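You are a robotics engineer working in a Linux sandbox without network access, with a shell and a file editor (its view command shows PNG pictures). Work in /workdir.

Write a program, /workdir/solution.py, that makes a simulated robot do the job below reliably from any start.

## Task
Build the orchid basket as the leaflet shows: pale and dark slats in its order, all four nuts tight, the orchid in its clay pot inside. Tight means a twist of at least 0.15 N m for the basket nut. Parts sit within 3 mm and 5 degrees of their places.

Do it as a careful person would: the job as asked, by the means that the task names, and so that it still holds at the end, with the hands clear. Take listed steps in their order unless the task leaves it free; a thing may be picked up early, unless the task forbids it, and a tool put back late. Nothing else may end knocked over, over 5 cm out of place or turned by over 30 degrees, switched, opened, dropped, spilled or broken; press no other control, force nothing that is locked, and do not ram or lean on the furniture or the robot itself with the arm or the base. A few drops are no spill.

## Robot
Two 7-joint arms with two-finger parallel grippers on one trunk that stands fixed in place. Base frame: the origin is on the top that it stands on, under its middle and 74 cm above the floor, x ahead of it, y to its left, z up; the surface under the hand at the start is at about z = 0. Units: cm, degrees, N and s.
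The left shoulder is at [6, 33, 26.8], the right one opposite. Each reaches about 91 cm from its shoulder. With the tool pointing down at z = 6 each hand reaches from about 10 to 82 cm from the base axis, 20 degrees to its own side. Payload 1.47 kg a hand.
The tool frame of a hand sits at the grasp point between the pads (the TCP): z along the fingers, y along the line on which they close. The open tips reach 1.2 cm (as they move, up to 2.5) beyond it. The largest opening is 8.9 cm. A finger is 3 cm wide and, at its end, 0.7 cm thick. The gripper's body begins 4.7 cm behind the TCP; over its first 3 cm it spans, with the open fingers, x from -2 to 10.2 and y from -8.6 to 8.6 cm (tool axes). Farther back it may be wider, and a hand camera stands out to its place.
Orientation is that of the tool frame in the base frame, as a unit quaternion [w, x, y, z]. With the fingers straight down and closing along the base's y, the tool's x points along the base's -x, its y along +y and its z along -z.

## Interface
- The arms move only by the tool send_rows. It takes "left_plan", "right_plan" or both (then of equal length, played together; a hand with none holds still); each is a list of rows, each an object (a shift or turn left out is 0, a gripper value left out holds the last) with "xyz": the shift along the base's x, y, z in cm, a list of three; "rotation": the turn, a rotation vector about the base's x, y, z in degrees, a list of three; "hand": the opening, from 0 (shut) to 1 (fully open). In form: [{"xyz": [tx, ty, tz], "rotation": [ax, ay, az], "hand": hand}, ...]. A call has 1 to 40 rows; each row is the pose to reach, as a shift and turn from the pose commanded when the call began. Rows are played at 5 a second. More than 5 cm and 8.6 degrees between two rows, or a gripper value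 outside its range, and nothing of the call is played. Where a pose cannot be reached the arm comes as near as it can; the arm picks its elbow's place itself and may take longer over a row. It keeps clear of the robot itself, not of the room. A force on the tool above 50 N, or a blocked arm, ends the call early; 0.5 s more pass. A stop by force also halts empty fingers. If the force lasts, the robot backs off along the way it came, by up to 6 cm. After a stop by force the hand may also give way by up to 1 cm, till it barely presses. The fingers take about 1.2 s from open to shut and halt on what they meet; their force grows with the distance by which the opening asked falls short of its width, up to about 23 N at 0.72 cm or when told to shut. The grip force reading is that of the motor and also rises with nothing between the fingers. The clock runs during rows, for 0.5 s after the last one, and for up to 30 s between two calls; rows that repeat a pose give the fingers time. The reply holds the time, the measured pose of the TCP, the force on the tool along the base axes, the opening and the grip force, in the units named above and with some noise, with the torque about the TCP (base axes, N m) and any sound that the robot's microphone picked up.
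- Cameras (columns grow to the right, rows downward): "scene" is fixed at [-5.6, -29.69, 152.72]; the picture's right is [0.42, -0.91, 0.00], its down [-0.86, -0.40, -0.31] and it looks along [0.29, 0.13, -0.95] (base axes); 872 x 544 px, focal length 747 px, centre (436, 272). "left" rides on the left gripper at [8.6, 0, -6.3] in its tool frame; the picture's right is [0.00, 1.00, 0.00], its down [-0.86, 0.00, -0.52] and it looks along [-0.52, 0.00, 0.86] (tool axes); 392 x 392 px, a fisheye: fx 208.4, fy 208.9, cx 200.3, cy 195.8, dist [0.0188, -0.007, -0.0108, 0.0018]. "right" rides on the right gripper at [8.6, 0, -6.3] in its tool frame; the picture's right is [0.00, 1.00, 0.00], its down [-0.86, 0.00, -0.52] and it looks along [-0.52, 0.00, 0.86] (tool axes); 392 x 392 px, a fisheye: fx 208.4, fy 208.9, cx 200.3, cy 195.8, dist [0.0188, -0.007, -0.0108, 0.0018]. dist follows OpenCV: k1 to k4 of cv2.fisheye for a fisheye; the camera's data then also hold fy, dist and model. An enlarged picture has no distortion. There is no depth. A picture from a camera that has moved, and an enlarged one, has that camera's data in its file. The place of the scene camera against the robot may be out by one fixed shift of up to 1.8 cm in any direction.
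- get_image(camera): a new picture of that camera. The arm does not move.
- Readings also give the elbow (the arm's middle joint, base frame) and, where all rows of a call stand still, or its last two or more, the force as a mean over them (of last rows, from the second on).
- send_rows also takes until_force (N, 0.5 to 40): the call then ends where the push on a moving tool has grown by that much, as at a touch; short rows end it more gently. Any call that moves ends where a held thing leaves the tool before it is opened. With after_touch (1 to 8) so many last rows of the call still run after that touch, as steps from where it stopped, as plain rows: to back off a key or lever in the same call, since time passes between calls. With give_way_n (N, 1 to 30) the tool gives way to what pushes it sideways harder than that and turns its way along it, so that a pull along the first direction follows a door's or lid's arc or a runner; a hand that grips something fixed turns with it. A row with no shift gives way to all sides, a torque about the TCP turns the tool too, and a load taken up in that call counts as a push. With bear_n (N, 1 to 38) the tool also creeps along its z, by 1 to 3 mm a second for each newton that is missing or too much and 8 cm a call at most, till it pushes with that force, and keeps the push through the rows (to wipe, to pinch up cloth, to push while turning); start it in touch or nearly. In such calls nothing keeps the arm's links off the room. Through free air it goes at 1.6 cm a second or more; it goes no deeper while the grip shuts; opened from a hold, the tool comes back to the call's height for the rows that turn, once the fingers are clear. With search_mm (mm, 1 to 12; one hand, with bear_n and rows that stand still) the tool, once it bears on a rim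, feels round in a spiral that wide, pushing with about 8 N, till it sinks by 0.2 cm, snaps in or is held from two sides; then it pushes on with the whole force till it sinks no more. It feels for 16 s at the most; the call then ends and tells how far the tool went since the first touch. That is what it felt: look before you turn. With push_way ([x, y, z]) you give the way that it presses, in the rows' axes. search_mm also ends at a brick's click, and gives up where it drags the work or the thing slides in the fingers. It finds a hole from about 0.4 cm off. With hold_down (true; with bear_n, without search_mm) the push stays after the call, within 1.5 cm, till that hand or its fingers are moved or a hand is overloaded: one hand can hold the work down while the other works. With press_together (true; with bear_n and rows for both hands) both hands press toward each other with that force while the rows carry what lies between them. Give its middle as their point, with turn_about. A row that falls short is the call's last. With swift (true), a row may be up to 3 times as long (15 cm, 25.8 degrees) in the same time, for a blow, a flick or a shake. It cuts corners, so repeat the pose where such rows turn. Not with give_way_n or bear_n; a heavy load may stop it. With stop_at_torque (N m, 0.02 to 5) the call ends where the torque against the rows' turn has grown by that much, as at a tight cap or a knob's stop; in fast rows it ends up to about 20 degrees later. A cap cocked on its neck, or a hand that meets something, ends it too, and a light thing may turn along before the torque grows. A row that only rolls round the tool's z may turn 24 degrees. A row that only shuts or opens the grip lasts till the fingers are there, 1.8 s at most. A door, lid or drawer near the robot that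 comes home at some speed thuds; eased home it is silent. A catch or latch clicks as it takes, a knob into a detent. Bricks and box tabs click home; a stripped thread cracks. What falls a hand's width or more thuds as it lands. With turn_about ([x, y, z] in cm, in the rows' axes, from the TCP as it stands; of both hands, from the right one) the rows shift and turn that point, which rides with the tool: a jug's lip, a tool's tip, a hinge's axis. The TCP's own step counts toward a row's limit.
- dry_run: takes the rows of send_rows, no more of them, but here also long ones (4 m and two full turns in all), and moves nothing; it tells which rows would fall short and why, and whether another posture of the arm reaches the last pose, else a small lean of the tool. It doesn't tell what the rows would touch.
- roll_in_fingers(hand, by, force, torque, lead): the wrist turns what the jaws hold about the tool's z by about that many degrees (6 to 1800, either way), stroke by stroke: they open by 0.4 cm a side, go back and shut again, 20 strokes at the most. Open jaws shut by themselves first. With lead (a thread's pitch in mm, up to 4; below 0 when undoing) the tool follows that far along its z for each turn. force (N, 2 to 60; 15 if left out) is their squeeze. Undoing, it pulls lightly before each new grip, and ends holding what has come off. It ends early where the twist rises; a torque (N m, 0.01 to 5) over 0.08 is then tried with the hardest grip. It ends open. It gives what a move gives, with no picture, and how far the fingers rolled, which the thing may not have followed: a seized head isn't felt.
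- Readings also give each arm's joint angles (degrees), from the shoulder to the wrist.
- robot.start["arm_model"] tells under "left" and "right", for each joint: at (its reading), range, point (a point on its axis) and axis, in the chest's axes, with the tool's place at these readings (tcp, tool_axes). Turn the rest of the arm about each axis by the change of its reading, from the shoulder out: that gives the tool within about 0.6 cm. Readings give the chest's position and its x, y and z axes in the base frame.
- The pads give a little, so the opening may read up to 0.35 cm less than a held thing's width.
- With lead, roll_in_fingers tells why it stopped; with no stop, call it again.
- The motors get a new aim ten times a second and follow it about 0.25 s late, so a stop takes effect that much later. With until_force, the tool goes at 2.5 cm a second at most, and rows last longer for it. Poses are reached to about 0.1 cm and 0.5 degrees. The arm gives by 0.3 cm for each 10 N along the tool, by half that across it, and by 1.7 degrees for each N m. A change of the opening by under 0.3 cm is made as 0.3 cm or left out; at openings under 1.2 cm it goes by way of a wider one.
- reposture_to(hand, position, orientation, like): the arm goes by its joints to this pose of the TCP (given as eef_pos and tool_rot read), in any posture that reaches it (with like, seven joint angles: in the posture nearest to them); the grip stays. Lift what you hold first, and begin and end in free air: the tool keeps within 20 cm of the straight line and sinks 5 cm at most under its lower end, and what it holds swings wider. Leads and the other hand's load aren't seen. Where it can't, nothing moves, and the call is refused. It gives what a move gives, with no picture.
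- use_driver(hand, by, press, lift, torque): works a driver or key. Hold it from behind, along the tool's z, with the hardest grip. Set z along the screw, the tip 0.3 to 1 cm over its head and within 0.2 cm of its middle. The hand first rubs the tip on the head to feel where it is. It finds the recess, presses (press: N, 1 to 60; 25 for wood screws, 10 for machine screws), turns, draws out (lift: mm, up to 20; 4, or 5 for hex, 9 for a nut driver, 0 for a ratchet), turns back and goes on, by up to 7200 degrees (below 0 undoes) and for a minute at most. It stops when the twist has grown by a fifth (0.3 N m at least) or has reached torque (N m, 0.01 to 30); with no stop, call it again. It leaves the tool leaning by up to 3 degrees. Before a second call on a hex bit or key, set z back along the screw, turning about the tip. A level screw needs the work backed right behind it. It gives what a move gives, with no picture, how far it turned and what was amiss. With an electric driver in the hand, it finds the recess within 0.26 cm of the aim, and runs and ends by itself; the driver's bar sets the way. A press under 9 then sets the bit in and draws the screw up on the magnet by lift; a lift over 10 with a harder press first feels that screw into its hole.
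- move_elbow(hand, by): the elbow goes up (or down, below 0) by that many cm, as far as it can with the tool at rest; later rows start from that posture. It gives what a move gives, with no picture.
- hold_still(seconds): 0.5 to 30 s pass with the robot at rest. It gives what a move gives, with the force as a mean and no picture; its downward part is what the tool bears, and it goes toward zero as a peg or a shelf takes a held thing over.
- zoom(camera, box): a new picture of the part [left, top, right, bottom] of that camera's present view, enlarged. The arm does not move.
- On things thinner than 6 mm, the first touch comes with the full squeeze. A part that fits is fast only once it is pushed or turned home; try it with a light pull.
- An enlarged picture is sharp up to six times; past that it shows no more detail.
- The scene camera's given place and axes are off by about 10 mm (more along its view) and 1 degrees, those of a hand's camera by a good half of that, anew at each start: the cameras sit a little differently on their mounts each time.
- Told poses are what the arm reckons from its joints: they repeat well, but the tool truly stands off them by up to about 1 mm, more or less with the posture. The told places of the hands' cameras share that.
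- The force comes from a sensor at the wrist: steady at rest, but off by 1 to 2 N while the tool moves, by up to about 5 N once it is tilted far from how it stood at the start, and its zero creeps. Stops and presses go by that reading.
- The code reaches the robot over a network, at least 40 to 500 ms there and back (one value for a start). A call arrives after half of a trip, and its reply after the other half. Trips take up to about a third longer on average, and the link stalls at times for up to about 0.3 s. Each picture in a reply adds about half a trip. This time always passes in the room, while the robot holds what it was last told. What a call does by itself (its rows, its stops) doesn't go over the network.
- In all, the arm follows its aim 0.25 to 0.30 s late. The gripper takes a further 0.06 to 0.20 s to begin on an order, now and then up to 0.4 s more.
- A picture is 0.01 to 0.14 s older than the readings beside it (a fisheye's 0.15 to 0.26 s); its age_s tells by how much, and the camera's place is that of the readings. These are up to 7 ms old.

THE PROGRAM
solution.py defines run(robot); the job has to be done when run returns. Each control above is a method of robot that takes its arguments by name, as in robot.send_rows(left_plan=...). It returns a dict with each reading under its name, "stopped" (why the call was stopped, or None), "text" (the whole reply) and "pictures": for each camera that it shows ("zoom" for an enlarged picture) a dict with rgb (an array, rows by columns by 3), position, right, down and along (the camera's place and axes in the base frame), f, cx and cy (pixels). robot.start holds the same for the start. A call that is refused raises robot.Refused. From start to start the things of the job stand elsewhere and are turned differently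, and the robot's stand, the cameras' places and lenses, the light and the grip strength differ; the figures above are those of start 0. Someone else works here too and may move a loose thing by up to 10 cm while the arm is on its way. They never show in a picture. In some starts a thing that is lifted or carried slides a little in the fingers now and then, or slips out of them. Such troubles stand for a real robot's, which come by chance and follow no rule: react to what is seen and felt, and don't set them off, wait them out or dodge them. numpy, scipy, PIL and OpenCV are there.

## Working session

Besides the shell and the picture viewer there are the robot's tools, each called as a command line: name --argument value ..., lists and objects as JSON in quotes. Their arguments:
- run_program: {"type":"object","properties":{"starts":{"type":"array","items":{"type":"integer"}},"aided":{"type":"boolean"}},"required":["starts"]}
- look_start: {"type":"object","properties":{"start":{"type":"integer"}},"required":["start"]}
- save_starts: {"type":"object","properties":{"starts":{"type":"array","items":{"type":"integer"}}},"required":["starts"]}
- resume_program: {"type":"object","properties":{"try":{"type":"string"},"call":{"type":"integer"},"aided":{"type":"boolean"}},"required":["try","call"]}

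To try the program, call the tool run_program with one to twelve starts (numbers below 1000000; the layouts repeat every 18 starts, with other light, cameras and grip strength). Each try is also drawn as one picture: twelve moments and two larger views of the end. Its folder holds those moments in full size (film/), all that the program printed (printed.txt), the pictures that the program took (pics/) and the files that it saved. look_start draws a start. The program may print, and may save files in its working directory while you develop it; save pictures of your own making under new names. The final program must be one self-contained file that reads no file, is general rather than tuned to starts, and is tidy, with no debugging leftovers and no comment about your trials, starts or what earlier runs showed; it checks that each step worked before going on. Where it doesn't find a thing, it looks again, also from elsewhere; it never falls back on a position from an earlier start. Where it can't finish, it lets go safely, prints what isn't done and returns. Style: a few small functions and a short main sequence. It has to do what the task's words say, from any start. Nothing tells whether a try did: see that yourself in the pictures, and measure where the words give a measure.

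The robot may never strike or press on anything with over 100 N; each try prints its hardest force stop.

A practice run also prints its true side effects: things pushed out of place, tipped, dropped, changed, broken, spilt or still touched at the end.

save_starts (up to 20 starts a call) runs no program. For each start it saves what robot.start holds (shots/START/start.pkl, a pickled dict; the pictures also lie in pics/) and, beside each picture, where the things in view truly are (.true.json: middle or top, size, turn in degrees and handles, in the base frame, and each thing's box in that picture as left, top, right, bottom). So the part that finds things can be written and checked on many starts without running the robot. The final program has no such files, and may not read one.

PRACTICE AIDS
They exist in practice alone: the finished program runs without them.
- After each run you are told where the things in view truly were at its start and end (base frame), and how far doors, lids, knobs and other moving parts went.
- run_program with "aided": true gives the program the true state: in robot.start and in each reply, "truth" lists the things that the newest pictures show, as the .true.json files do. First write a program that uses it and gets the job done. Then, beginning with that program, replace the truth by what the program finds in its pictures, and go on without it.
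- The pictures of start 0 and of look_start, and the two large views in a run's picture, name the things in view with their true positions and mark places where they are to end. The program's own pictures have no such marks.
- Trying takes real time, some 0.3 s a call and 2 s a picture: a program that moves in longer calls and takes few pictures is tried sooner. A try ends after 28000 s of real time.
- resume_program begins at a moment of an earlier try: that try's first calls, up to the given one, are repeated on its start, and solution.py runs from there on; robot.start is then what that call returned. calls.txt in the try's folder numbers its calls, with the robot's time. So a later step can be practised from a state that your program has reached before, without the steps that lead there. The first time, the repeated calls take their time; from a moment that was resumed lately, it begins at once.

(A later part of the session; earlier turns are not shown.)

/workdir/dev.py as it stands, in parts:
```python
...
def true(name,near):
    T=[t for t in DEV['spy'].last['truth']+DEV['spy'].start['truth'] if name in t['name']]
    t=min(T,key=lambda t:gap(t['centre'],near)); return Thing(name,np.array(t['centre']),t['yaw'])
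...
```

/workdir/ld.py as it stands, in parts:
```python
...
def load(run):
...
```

```bash
cd /workdir && cat dev.py setup5.py exp10.py ld.py tile.py; cat runs/018_start5/notes.txt | cut -c1-400 | head -150; ls runs/018_start5/pics | head -80
```

```text
# ---- dev harness
import pickle, time
np.set_printoptions(precision=2, suppress=True, linewidth=170)
LOG=[]; TM={}; EL=[]; DEV={}
TXT=open('notes.txt','w')
def note(*a):
    a=['%4d #%d'%(DEV.get('t',0),DEV['spy'].n),*[('%.2f'%x if isinstance(x,(float,np.floating)) else x) for x in a]]
    print(*a,file=TXT,flush=True)
    if not str(a[1]).startswith((' ','layer')): print(*a)
class Spy:
    def __init__(s,robot): s.robot=robot; s.start=robot.start; s.Refused=robot.Refused; s.n=0; s.last=dict(robot.start); DEV['spy']=s
    def __getattr__(s,name):
        def f(**kw):
            import inspect; t0=DEV.get('t',0)
            r=getattr(s.robot,name)(**kw); s.n+=1; s.last.update(r); DEV['t']=s.last['t']; EL.append((s.n,*s.last['left_elbow'],*s.last['left_eef_pos'],*s.last['left_joint angles']))
            TM[name]=TM.get(name,0)+DEV['t']-t0
            for k,p in r['pictures'].items():
                fr=inspect.stack(0); side=kw['camera']
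                if side=='scene': continue
                arm=fr[1].frame.f_locals.get('self'); fr=fr[1:]
                q={a:b for a,b in p.items() if a!='rgb'}
                LOG.append(dict(q,file='%03d_%s.png'%(s.n,k),n=s.n,tag='/'.join(x.function for x in fr[2:4]),side=side,mount=getattr(arm,'mount',None),pos=s.last[side+'_eef_pos'],quat=s.last[side+'_tool_rot'],width=s.last[side+'_grip_width'],truth=r.get('truth'),dev=dict(DEV.get('info',{}))))
            if r['stopped'] and 'as much as was asked' not in r['stopped']: note('STOP',s.n,name,r['stopped'])
            return r
        return f
def save():
    pickle.dump(LOG,open('log.pkl','wb')); pickle.dump(EL,open('el.pkl','wb')); TXT.close()
    h=DEV.get('hands'); print('max elbow y',max(e[2] for e in EL),'side',h and h.table.sides[1],'cpu',round(time.process_time()),{k:round(v) for k,v in TM.items()})
def show(a,tag=''):
    p=a.pose; note(tag,'#%d'%DEV['spy'].n,a.side,p.place,'yaw %.1f lean %.1f tw %.0f'%(p.yaw,p.lean,a.twist(p)),'el',a.read('elbow'),'F',a.read('force'),'w',a.width)
def true(name,near):
    T=[t for t in DEV['spy'].last['truth']+DEV['spy'].start['truth'] if name in t['name']]
    t=min(T,key=lambda t:gap(t['centre'],near)); return Thing(name,np.array(t['centre']),t['yaw'])
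def scene_zoom(robot,P,half):
    v=View(robot.start['pictures']['scene'],np.zeros(6)) if 'scene' in robot.start['pictures'] else View(robot.get_image(camera='scene')['pictures']['scene'],np.zeros(6))
    q=v.pixel(np.array(P,float)); h=half*v.focal[0]/((np.array(P)-v.eye)@v.axes[:,2])
    return robot.zoom(camera='scene',box=np.clip([q[0]-h*1.6,q[1]-h,q[0]+h*1.6,q[1]+h],0,[872,544,872,544]).tolist())
def nearest_yaw(a,c,y,period=180): az=bearing(c-a.shoulder); return az+wrap(y-az,period)
_run=globals().get('run')
def run(robot):
    robot=Spy(robot)
    try: (globals().get('main') or _run)(robot)
    finally: save()
def report(h):
    T=h.table; note('survey',{k:len(T.of_kind(k)) for k in GRASPS},'sides',np.array(T.sides),'leaflet',np.min(T.leaflet,0)[:2] if T.leaflet else None,np.max(T.leaflet,0)[:2] if T.leaflet else None,'basket',T.basket and (T.basket.place[:2],float(T.basket.yaw)),[(t.kind,t.place[:2],float(t.yaw)) for t in T.things if t.kind in('pot','orchid','nut')])
def dump(h):
    T=h.table; f=lambda t:(t.kind,t.place.tolist(),float(t.yaw),float(t.score))
    S=dict(things=[f(t) for t in T.things],basket=f(T.basket),leaflet=[list(map(float,e)) for e in T.leaflet],sides=list(map(float,T.sides)),stack=T.stack,mounts=[a.mount.tolist() for a in h.arms])
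    open('state.txt','w').write(repr(S))
def setup(robot):
    DEV['t']=robot.start['t']
    st=robot.start; pics=st['pictures']; st['pictures']={}
    h=Hands(robot); DEV['hands']=h
    h.arms[0].mount=np.array([0.3528, -0.3728, 0.4226, -0.6368, -0.0934, -0.0786]); h.arms[1].mount=np.array([-0.2603, 0.2874, -0.0436, -0.0824, -0.3004, -0.1584])
    T=h.table; T.basket=Thing('basket',np.array([35.96,-13.05,0]),90.15); T.stack=10.1; T.sides=[-75.46,49.24]; h.arms[0].wall=48.2
    T.leaflet=[np.array([56.,y,0]) for y in np.arange(-33,5,3.)]
    T.things=[Thing('nut',np.array([*p,0.])) for p in ((52,-22.66),(26.21,-38.7),(22.27,-52.12),(47.2,-48.7))]+[Thing('orchid',np.array([55.8,16.2,0.5]),105)]
    T.things.append(Thing('dark',np.array([27.33,-42.2,0]),-1.4))
    return h
def txt(r): return ' | '.join(l for l in r['text'].split('\n') if not l.startswith(('left_','right_','chest','t:')))[:600]
def setup(robot):
    DEV['t']=robot.start['t']
    st=robot.start; pics=st['pictures']; st['pictures']={}
    h=Hands(robot); DEV['hands']=h
    h.arms[0].mount=np.array([0.3528, -0.3728, 0.4226, -0.6368, -0.0934, -0.0786]); h.arms[1].mount=np.array([-0.2603, 0.2874, -0.0436, -0.0824, -0.3004, -0.1584])
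    T=h.table; T.basket=Thing('basket',np.array([35.96,-13.05,0]),90.15); T.stack=10.1; T.sides=[-75.46,49.24]; h.arms[0].wall=48.2
    T.leaflet=[np.array([56.,y,0]) for y in np.arange(-33,5,3.)]
    T.things=[Thing('nut',np.array([*p,0.])) for p in ((52,-22.66),(26.21,-38.7),(22.27,-52.12),(47.2,-48.7))]+[Thing('orchid',np.array([55.8,16.2,0.5]),105)]
    T.things.append(Thing('dark',np.array([27.33,-42.2,0]),-1.4))
    return h
def txt(r): return ' | '.join(l for l in r['text'].split('\n') if not l.startswith(('left_','right_','chest','t:')))[:600]
def main(robot):
    h=setup(robot); T=h.table; L,R=h.arms
    for corner,err in (((-6,-6),(0,0)),((6,-6),(.25,.1))):
        e=h.fetch(Thing('nut',np.array([*corner,STACK_TOP]),0,0.).turned()); a=e.arm
        note('aim',h.aim(e,0,0)); p=h.pose_for(e,ROD_TOP+.3); p.place[:2]+=err
        a.settle(p); show(a,'above')
        r=a.call('send_rows',**{a.side+'_plan':[{}]*10},bear_n=8,search_mm=4); note('search',txt(r)); show(a,'after'); note('foot z',a.pose.place[2]-e.hold.place[2],'shift',a.pose.place-p.place)
        if a.pose.place[2]-e.hold.place[2]>ROD_TOP-.3: continue
        v=a.look(); rod=T.basket.point(*corner,ROD_TOP)
        for by in(360,1800,1800,1800):
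            t=DEV['t']; r=a.call('roll_in_fingers',hand=a.side,by=by,lead=1.0,force=15,torque=0.22); note('roll %.0f s'%(DEV['t']-t),txt(r)); show(a,'after')
            v=a.look(); z=a.zoom(v,np.r_[Thing('',rod).box(1.6,0)+UP*12.5,[rod-UP*1.3]])
            hold,sh=fit_hold(z,a.pose,Pose(np.array([0,0,3.]),0,0),'nut',(.01,2)); note('nut',hold.place,hold.lean,sh,'foot',a.pose.place[2]-hold.place[2],[ (t['centre'],t['yaw']) for t in robot.last['truth'] if 'floor' in t['name']])
            if r['stopped']: break
        a.rise(25); T.bare.remove(corner); a.look()
    goals=[Thing('orchid',np.array([0,0,2.2]),0,0.)]
    e=h.plan(T.of_kind('orchid'),goals); a=h.use(e.arm); note('errand',e.cost,e.hold,e.goal)
    a.grip(3.5); a.swing(e.thing.hand(e.hold).at(32)); f=T.take_in(a.look()); note([(t.kind,t.place,t.yaw,t.score) for t in f]); e=h.plan([t for t in f if t.kind=='orchid'],goals)
    a.feel(e.thing.hand(e.hold).at(25),rest=2); v=a.look(); o=measure(v,e.thing); note('orchid',o); a.zoom(v,o.box(4,20))
    p=o.hand(e.hold); a.settle(p.at(22)); a.feel(p); a.look()
    for w in(2.0,1.6,1.3,1.0,0.7):
        a.grip(w); a.call('hold_still',seconds=.5); note('grip',w,a.width,a.read('grasp_force'),a.read('force'))
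    a.move(a.pose.at(25),1.0); a.rise(32); show(a,'lifted'); v=a.look(); a.zoom(v,o.box(4,20)+UP*14)
    h.locate_basket(a,h.pose_for(e).at(32)); a.swing(h.pose_for(e).at(32)); v=a.look(); 
    a.feel(h.pose_for(e,10.5),rest=2); v=a.look(); scene_zoom(robot,T.basket.place+UP*15,14)
    a.feel(h.pose_for(e,1.0)); note('orchid foot',a.pose.place[2]-e.hold.place[2],a.read('force')); a.look()
    a.grip(3.5); a.rise(32); v=a.look(); note('final',measure(v,T.basket.locate(e.goal)),T.basket); scene_zoom(robot,T.basket.place+UP*12,14)
    h.use(None)
import glob,pickle,cv2,numpy as np
def lib():
    g={}; exec(''.join(open(f).read() for f in sorted(glob.glob('src/*.py'))),g); g['note']=print; return g
def load(run):
    run=glob.glob('runs/%s*'%run)[0]
    L=pickle.load(open(run+'/log.pkl','rb'))
    F=[f for f in sorted(glob.glob(run+'/pics/*.png'),key=lambda f:int(f.split('/')[-1].split('_')[0])) if '/000_' not in f]
    k=0
    for l in L:
        import json
        while k<len(F):
            f=F[k]; k+=1
            j=f[:-3]+'json'
            try: J=json.load(open(j))
            except Exception: continue
            if np.allclose(J['position'],l['position'],atol=.03) and abs(J['f']-l['f'])<.5: break
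        l['file']=f; l['rgb']=cv2.imread(f)[...,::-1]
    return L
np.set_printoptions(precision=2, suppress=True, linewidth=170)
def at(L,*ns): return [min(L,key=lambda l:abs(l['n']-n)) for n in ns]
def draw(v,P=None,s=2,crop=None,g=1.0):
    im=cv2.resize((255*(v.rgb[...,::-1]/255)**g).astype(np.uint8),None,fx=s,fy=s,interpolation=cv2.INTER_CUBIC)
    if P is not None:
        for q in v.pixel(P).reshape(-1,2): cv2.circle(im,tuple(np.round((q+.5)*s-.5).astype(int).tolist()),1,(0,0,255),-1)
    if crop: im=im[int(crop[1]*s):int(crop[3]*s),int(crop[0]*s):int(crop[2]*s)]
    return im
import sys,cv2,numpy as np
def tile(files,out,cols=3,scale=1.0,label=True):
    ims=[]
    for f in files:
        im=cv2.imread(f) if isinstance(f,str) else f
        if scale!=1: im=cv2.resize(im,None,fx=scale,fy=scale,interpolation=cv2.INTER_CUBIC if scale>1 else cv2.INTER_AREA)
        im=im.copy()
        if label and isinstance(f,str): cv2.putText(im,f.split('/')[-1][:-4],(3,12),0,0.4,(0,0,255),1)
        ims.append(im)
    h=max(i.shape[0] for i in ims); w=max(i.shape[1] for i in ims)
    rows=(len(ims)+cols-1)//cols
    M=np.zeros((rows*h,cols*w,3),np.uint8)
    for k,i in enumerate(ims): M[k//cols*h:k//cols*h+i.shape[0],k%cols*w:k%cols*w+i.shape[1]]=i
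    cv2.imwrite(out,M)
if __name__=='__main__':
    tile(sys.argv[3:],'v/t.png',int(sys.argv[1]),float(sys.argv[2]))
 908 #13    pick nut right [ 51.7 -22.    3. ] yaw 60.00 tw 46.46 hold 0.00 0.00 cost 12.03 w 2.48 True
 910 #16    basket [ 35.96 -13.05] 0.50 [ 35.89 -13.04] 90.12 0.75
 917 #20    aim [ 0.17 -0.07  3.24] 0.87 [ 0.02 -0.05  3.03] 0.00 1.55 0.93 rod [0.02 0.01] 0.95
 917 #20 aim True
 919 #21 above #21 right [ 41.93 -19.04  14.74] yaw 30.4 lean 1.3 tw 9 el [  5.92 -33.11  56.59] F [-0.4  0.2 -0.3] w 2.48
 937 #22 search right joints allow a turn about the tool's z of: [180.0, -170.0] | the right tool went since the first touch: [-0.52, -0.22, -0.21]
 937 #22 after #22 right [ 41.45 -19.27  13.49] yaw 26.2 lean 2.2 tw 5 el [  5.78 -32.99  56.59] F [ 6.2 -7.3  8.2] w 2.44
 937 #22 foot z 10.46 shift [-0.52 -0.22 -1.24]
 966 #24 roll 29 s fingers rolled: 360.0 | strokes: 4
 966 #24 after #24 right [ 41.41 -19.23  13.28] yaw 26.5 lean 0.8 tw 5 el [  6.2  -32.61  56.6 ] F [-0.4  0.2  0.4] w 3.72
 966 #26 nut [ 0.13 -0.04  3.02] -10.41 0.67 foot 10.26 [([35.4, -13.3, 5.7], -90.0)]
1032 #27 roll 67 s fingers rolled: 1070.0 | strokes: 7
1032 #27 after #27 right [ 41.38 -19.27  12.87] yaw 216.3 lean -1.0 tw -165 el [  5.71 -30.91  56.51] F [-0.3  0.4  0.3] w 3.72
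1032 #29 nut [ 0.3  -0.04  3.11] -8.60 0.47 foot 9.76 [([35.4, -13.3, 5.7], -90.0)]
1100 #30 STOP 30 roll_in_fingers the twist at the wrist rose to the torque asked for
1100 #30 roll 68 s fingers rolled: 746.0 | strokes: 7 | stopped: the twist at the wrist rose to the torque asked for
1100 #30 after #30 right [ 41.35 -19.24  12.68] yaw 44.4 lean 1.2 tw 23 el [  6.4  -32.31  56.59] F [-0.4  0.1  0.1] w 3.60
1100 #32 nut [ 0.25 -0.03  2.94] -11.10 0.70 foot 9.74 [([35.4, -13.2, 5.7], -90.0)]
1128 #46 STOP 46 send_rows stopped in row 6 (right hand): the held thing left the tool; the commanded pose is now the measured one
1129 #47    pick nut right [ 47.22 -48.69   3.  ] yaw -30.00 tw -9.18 hold 0.00 0.00 cost 13.63 w 0.00 True
1157 #60    pick nut right [ 21.96 -51.67   3.  ] yaw -60.00 tw -10.54 hold 0.00 0.00 cost 14.20 w 2.48 True
1160 #64    basket [ 35.31 -13.33] 0.49 [ 35.25 -13.28] 89.58 0.75
1167 #68    aim [ 0.21 -0.03  3.18] 0.87 [-0.03 -0.02  2.91] -0.00 0.81 0.89 rod [0.01 0.03] 1.00
1167 #68 aim True
1169 #69 above #69 right [41.51 -7.23 14.65] yaw 29.7 lean 1.0 tw -6 el [ 10.1  -30.02  56.11] F [-0.3  0.  -0.3] w 2.48
1176 #70 STOP 70 send_rows stopped in row 10 (right hand): it sank and bears again, or is held from two sides; the commanded pose is now the measured one
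1176 #70 search right joints allow a turn about the tool's z of: [160.0, -180.0] | the right tool went since the first touch: [-0.47, -0.14, -0.71] | stopped in row 10 (right hand): it sank and bears again, or is held from two sides; the commanded pose is now the measured one
1176 #70 after #70 right [41.11 -7.31 13.59] yaw 29.7 lean 1.1 tw -7 el [ 10.3  -29.91  56.11] F [0.2 0.1 0.5] w 2.48
1176 #70 foot z 10.68 shift [-0.43 -0.09 -1.02]
1205 #72 roll 29 s fingers rolled: 360.0 | strokes: 4
1205 #72 after #72 right [41.3  -7.3  13.51] yaw 29.4 lean 1.1 tw -7 el [ 10.4  -29.79  56.11] F [-0.4  0.1 -0.1] w 3.80
1205 #74 nut [ 0.   -0.01  2.88] 1.15 1.00 foot 10.63 [([35.3, -13.3, 5.7], -90.0)]
1270 #75 roll 65 s fingers rolled: 1040.0 | strokes: 7
1270 #75 after #75 right [41.36 -7.24 13.16] yaw 249.0 lean -0.6 tw -147 el [ 10.6  -29.7   55.98] F [-0.5  0.2  0.1] w 3.76
1270 #77 nut [0.01 0.12 2.87] -0.18 1.00 foot 10.29 [([35.3, -13.3, 5.7], -90.0)]
1338 #78 STOP 78 roll_in_fingers the twist at the wrist rose to the torque asked for
1338 #78 roll 69 s fingers rolled: 771.0 | strokes: 7 | stopped: the twist at the wrist rose to the torque asked for
1338 #78 after #78 right [41.42 -7.26 12.95] yaw 57.1 lean 1.5 tw 21 el [ 10.62 -29.78  56.  ] F [-0.6  0.1  0.1] w 3.76
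1338 #80 nut [ 0.01 -0.01  2.84] 1.61 1.00 foot 10.11 [([35.4, -13.2, 5.7], -91.0)]
1346 #85 errand 15.04 Pose(place=array([-0.3,  0. , 17.5]), yaw=180, lean=0.0) Thing(kind='orchid', place=array([0. , 0. , 2.2]), yaw=0, score=0.0)
1351 #90 [('orchid', array([55.97, 16.11,  0.5 ]), np.float64(105.0), np.float32(0.26080924))]
1358 #92    cane 0.22 [55.87 16.21 19.1 ]
1358 #92 orchid Thing(kind='orchid', place=array([55.87, 16.21,  0.5 ]), yaw=np.float64(0.0), score=np.float32(0.0))
1367 #98 grip 2.00 2.00 0.0 [-0.3  0.6  0.3]
1369 #100 grip 1.60 1.60 0.1 [-0.3  0.8  0. ]
1371 #102 grip 1.30 1.28 0.0 [-0.1  0.7  0. ]
1374 #104 grip 1.00 1.00 0.1 [-0.2  0.7 -0.1]
1376 #106 grip 0.70 0.64 0.0 [-0.3  0.7  0. ]
1379 #108 lifted #108 left [55.53 16.23 31.95] yaw 180.0 lean 0.2 tw -161 el [15.5 30.6 54.9] F [-0.7  0.7 -0.4] w 0.64
1384 #114    basket [ 35.46 -13.25] 0.49 [ 35.44 -13.13] 89.45 0.95
1394 #121 orchid foot 0.99 [-0.4  0.4  0.3]
1397 #125    cane 0.00 [ 37.14 -12.93  20.8 ]
1397 #125 final None Thing(kind='basket', place=array([ 35.44, -13.13,   0.  ]), yaw=np.float64(89.44820898718714), score=np.float64(0.95))
462_right.json
462_right.png
465_right.json
465_right.png
469_right.json
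469_right.png
477_right.json
477_right.png
478_zoom.json
478_zoom.png
481_right.json
481_right.png
482_zoom.json
482_zoom.png
486_right.json
486_right.png
488_right.json
488_right.png
489_zoom.json
489_zoom.png
492_right.json
492_right.png
493_zoom.json
493_zoom.png
496_right.json
496_right.png
497_zoom.json
497_zoom.png
499_right.json
499_right.png
501_right.json
501_right.png
503_right.json
503_right.png
514_right.json
514_right.png
518_right.json
518_right.png
529_right.json
529_right.png
530_zoom.json
530_zoom.png
533_right.json
533_right.png
534_zoom.json
534_zoom.png
537_right.json
537_right.png
539_right.json
539_right.png
540_zoom.json
540_zoom.png
543_right.json
543_right.png
544_zoom.json
544_zoom.png
547_right.json
547_right.png
548_zoom.json
548_zoom.png
550_right.json
550_right.png
558_left.json
558_left.png
560_left.json
560_left.png
561_zoom.json
561_zoom.png
564_left.json
564_left.png
577_left.json
577_left.png
578_zoom.json
578_zoom.png
581_left.json
581_left.png
582_zoom.json
582_zoom.png
584_left.json
584_left.png
```

```bash
cd /workdir && P=runs/018_start5/pics; python3 tile.py 4 1.0 $P/482_zoom.png $P/486_right.png $P/489_zoom.png $P/493_zoom.png $P/497_zoom.png $P/534_zoom.png $P/540_zoom.png $P/548_zoom.png; ls $P | tail -12; cat runs/018_start5/printed.txt | tail -30 | cut -c1-600; python3 -c "
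import cv2;print(cv2.imread('v/t.png').shape)"
```

```text
587_scene.json
587_scene.png
588_zoom.json
588_zoom.png
590_left.json
590_left.png
593_left.json
593_left.png
594_scene.json
594_scene.png
595_zoom.json
595_zoom.png
1100 #32 nut [ 0.25 -0.03  2.94] -11.10 0.70 foot 9.74 [([35.4, -13.2, 5.7], -90.0)]
1128 #46 STOP 46 send_rows stopped in row 6 (right hand): the held thing left the tool; the commanded pose is now the measured one
1167 #68 aim True
1169 #69 above #69 right [41.51 -7.23 14.65] yaw 29.7 lean 1.0 tw -6 el [ 10.1  -30.02  56.11] F [-0.3  0.  -0.3] w 2.48
1176 #70 STOP 70 send_rows stopped in row 10 (right hand): it sank and bears again, or is held from two sides; the commanded pose is now the measured one
1176 #70 search right joints allow a turn about the tool's z of: [160.0, -180.0] | the right tool went since the first touch: [-0.47, -0.14, -0.71] | stopped in row 10 (right hand): it sank and bears again, or is held from two sides; the commanded pose is now the measured one
1176 #70 after #70 right [41.11 -7.31 13.59] yaw 29.7 lean 1.1 tw -7 el [ 10.3  -29.91  56.11] F [0.2 0.1 0.5] w 2.48
1176 #70 foot z 10.68 shift [-0.43 -0.09 -1.02]
1205 #72 roll 29 s fingers rolled: 360.0 | strokes: 4
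1205 #72 after #72 right [41.3  -7.3  13.51] yaw 29.4 lean 1.1 tw -7 el [ 10.4  -29.79  56.11] F [-0.4  0.1 -0.1] w 3.80
1205 #74 nut [ 0.   -0.01  2.88] 1.15 1.00 foot 10.63 [([35.3, -13.3, 5.7], -90.0)]
1270 #75 roll 65 s fingers rolled: 1040.0 | strokes: 7
1270 #75 after #75 right [41.36 -7.24 13.16] yaw 249.0 lean -0.6 tw -147 el [ 10.6  -29.7   55.98] F [-0.5  0.2  0.1] w 3.76
1270 #77 nut [0.01 0.12 2.87] -0.18 1.00 foot 10.29 [([35.3, -13.3, 5.7], -90.0)]
1338 #78 STOP 78 roll_in_fingers the twist at the wrist rose to the torque asked for
1338 #78 roll 69 s fingers rolled: 771.0 | strokes: 7 | stopped: the twist at the wrist rose to the torque asked for
1338 #78 after #78 right [41.42 -7.26 12.95] yaw 57.1 lean 1.5 tw 21 el [ 10.62 -29.78  56.  ] F [-0.6  0.1  0.1] w 3.76
1338 #80 nut [ 0.01 -0.01  2.84] 1.61 1.00 foot 10.11 [([35.4, -13.2, 5.7], -91.0)]
1346 #85 errand 15.04 Pose(place=array([-0.3,  0. , 17.5]), yaw=180, lean=0.0) Thing(kind='orchid', place=array([0. , 0. , 2.2]), yaw=0, score=0.0)
1351 #90 [('orchid', array([55.97, 16.11,  0.5 ]), np.float64(105.0), np.float32(0.26080924))]
1358 #92 orchid Thing(kind='orchid', place=array([55.87, 16.21,  0.5 ]), yaw=np.float64(0.0), score=np.float32(0.0))
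1367 #98 grip 2.00 2.00 0.0 [-0.3  0.6  0.3]
1369 #100 grip 1.60 1.60 0.1 [-0.3  0.8  0. ]
1371 #102 grip 1.30 1.28 0.0 [-0.1  0.7  0. ]
1374 #104 grip 1.00 1.00 0.1 [-0.2  0.7 -0.1]
1376 #106 grip 0.70 0.64 0.0 [-0.3  0.7  0. ]
1379 #108 lifted #108 left [55.53 16.23 31.95] yaw 180.0 lean 0.2 tw -161 el [15.5 30.6 54.9] F [-0.7  0.7 -0.4] w 0.64
1394 #121 orchid foot 0.99 [-0.4  0.4  0.3]
1397 #125 final None Thing(kind='basket', place=array([ 35.44, -13.13,   0.  ]), yaw=np.float64(89.44820898718714), score=np.float64(0.95))
max elbow y 34.21 side 49.24 cpu 18 {'reposture_to': 42, 'get_image': 0, 'send_rows': 151, 'zoom': 0, 'roll_in_fingers': 326, 'hold_still': 6}
(784, 1568, 3)
```

View /workdir/v/t.png

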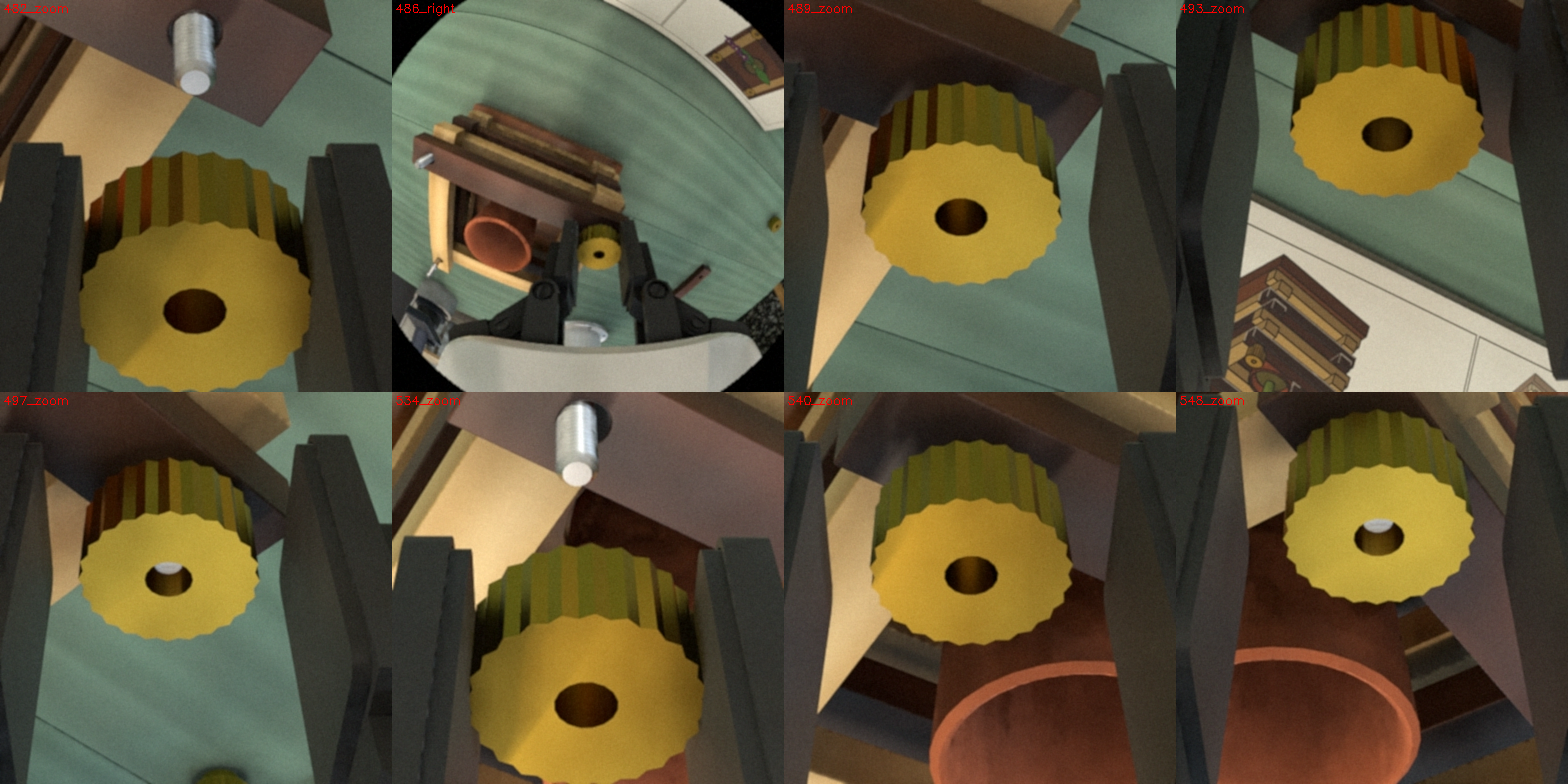

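```bash
cd /workdir && P=runs/018_start5/pics; python3 tile.py 4 1.0 $P/501_right.png $P/503_right.png $P/514_right.png $P/518_right.png $P/558_left.png $P/560_left.png $P/561_zoom.png $P/564_left.png  $P/577_left.png $P/578_zoom.png $P/584_left.png $P/593_left.png; sed -n '/^ *5[01][0-9]/p' runs/018_start5/calls.txt | cut -c1-200 | head -20
```

```text
500 1358.3 s send_rows
501 1358.5 s get_image
502 1358.8 s zoom
503 1363.1 s send_rows
504 1364.4 s send_rows
505 1364.5 s get_image
506 1365.8 s send_rows
507 1367.0 s hold_still
508 1368.1 s send_rows
509 1369.2 s hold_still
510 1370.6 s send_rows
511 1371.8 s hold_still
512 1373.2 s send_rows
513 1374.3 s hold_still
514 1375.7 s send_rows
515 1376.9 s hold_still
516 1378.3 s send_rows
517 1379.6 s send_rows
518 1379.7 s get_image
519 1379.9 s zoom
```

View /workdir/v/t.png

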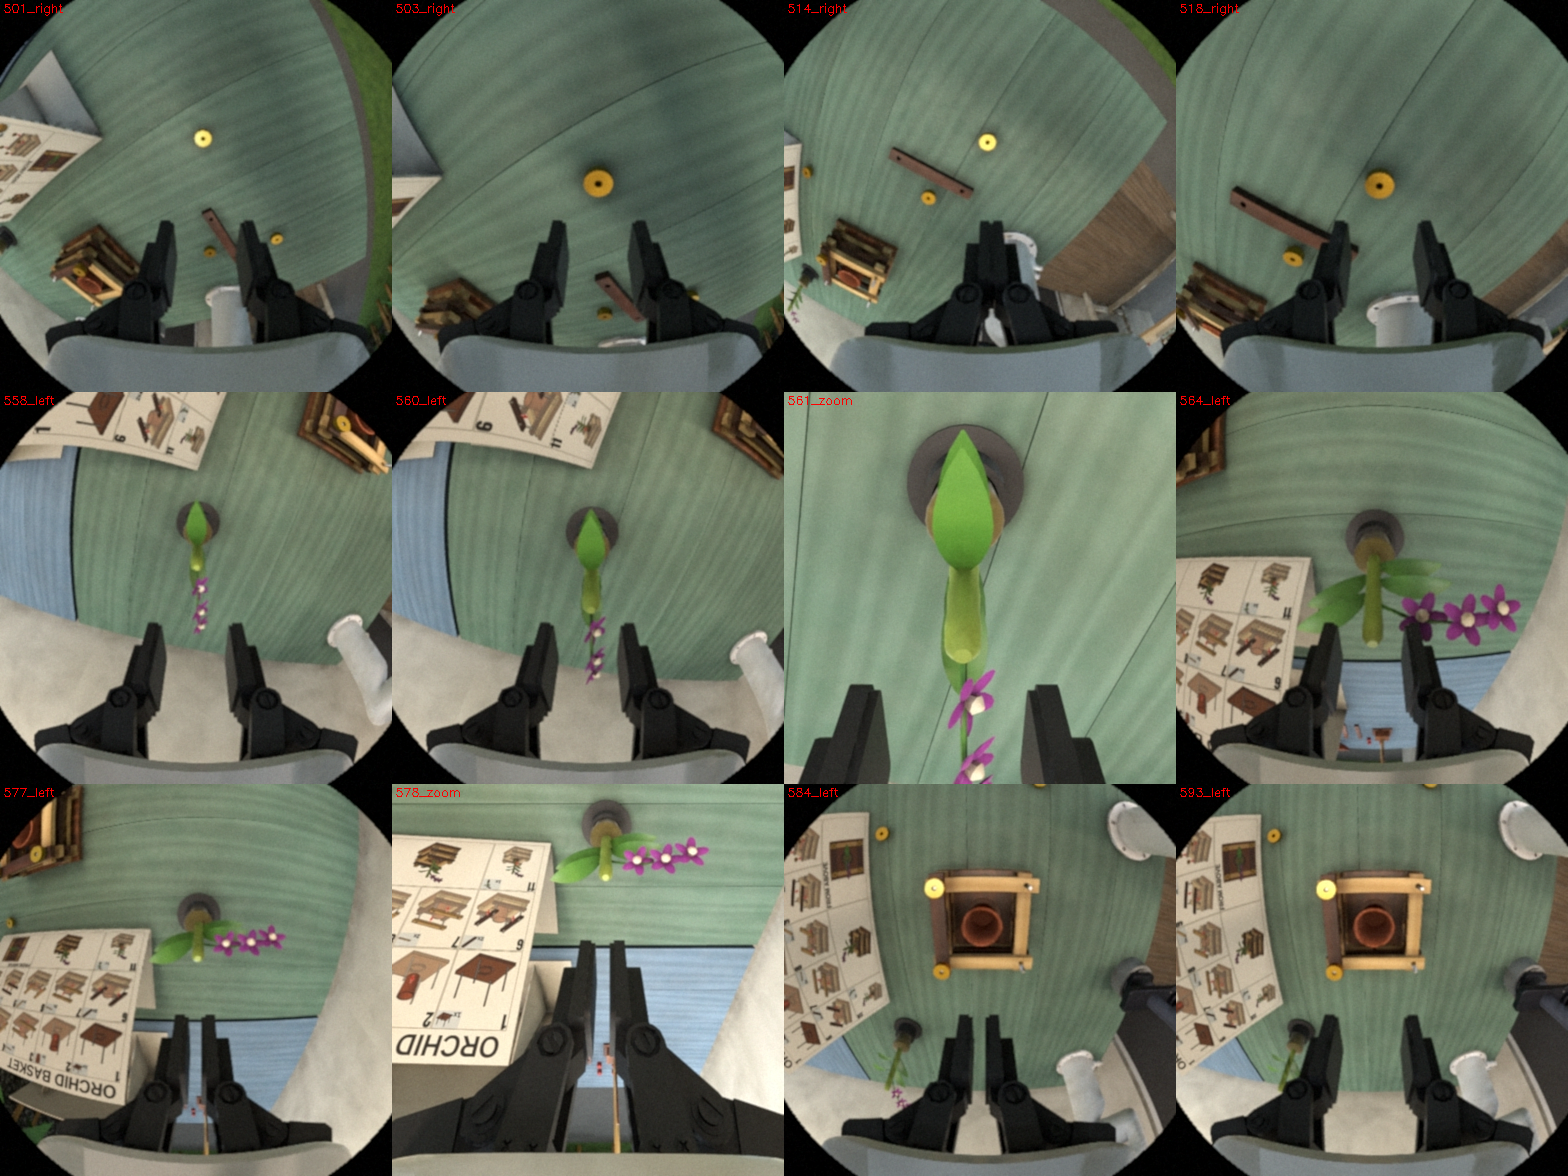

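```bash
cd /workdir && python3 -c "
import pickle,json,numpy as np
E=pickle.load(open('runs/018_start5/el.pkl','rb'))
for e in E:
    if 90<=e[0]<=98: print(e[0],np.round(e[4:7],2))
import glob
T=json.load(open(sorted(glob.glob('shots/5/pics/*scene.true.json'))[0]))
T=T if isinstance(T,list) else T.get('things',T)
for t in T:
    if any(k in t['name'] for k in ('orch','pot','floor','stand')): print(t)
"; cat tr.py; ls start0 start0/pics; ls v | head -50
```

```text
90 [55.86 15.81 32.  ]
91 [56.06 15.9  24.99]
92 [56.06 15.9  24.99]
93 [56.06 15.9  24.99]
94 [55.59 16.25 21.97]
95 [55.64 16.25 21.45]
96 [55.64 16.25 21.45]
97 [55.57 16.29 21.51]
98 [55.57 16.29 21.52]
{'name': 'basket floor', 'centre': [36.0, -13.0, 5.7], 'size': [16.0, 16.0, 11.4], 'yaw': -90.0, 'tilt': 0, 'foot_top_z': [0.0, 11.4], 'box': [292, 220, 410, 325]}
{'name': 'clay pot', 'centre': [48.9, 4.6, 3.8], 'size': [5.8, 5.8, 7.5], 'yaw': -85.0, 'tilt': 0, 'foot_top_z': [0.0, 7.5], 'box': [368, 213, 397, 256]}
{'name': 'orchid', 'centre': [55.4, 17.7, 10.5], 'size': [15.0, 4.5, 20.0], 'yaw': -75.0, 'tilt': 0, 'foot_top_z': [0.5, 20.5], 'box': [365, 138, 409, 218]}
import json,numpy as np
def truth(i):
    out=[]
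    for c in ('scene','left','right'):
        for t in json.load(open(f'shots/{i}/pics/000_{c}.true.json'))['things']:
            if not any(o['name']==t['name'] and o['centre']==t['centre'] for o in out): out.append(t)
    return out
if __name__=='__main__':
  for i in range(18):
    T=truth(i)
    print('---',i, {n:sum(t['name']==n for t in T) for n in set(t['name'] for t in T)})
    for t in T:
        if 'slat' not in t['name']: print('  ',{k:v for k,v in t.items() if k not in('box','tilt')})
    s=np.array([t['centre'][:2] for t in T if 'slat' in t['name']]); print('   slats',s.min(0),s.max(0))
start0:
pics

start0/pics:
000_left.json
000_left.png
000_right.json
000_right.png
000_scene.json
000_scene.png
m0.png
m1.png
m2.png
t.png
t2.png
u.png
w.png
```

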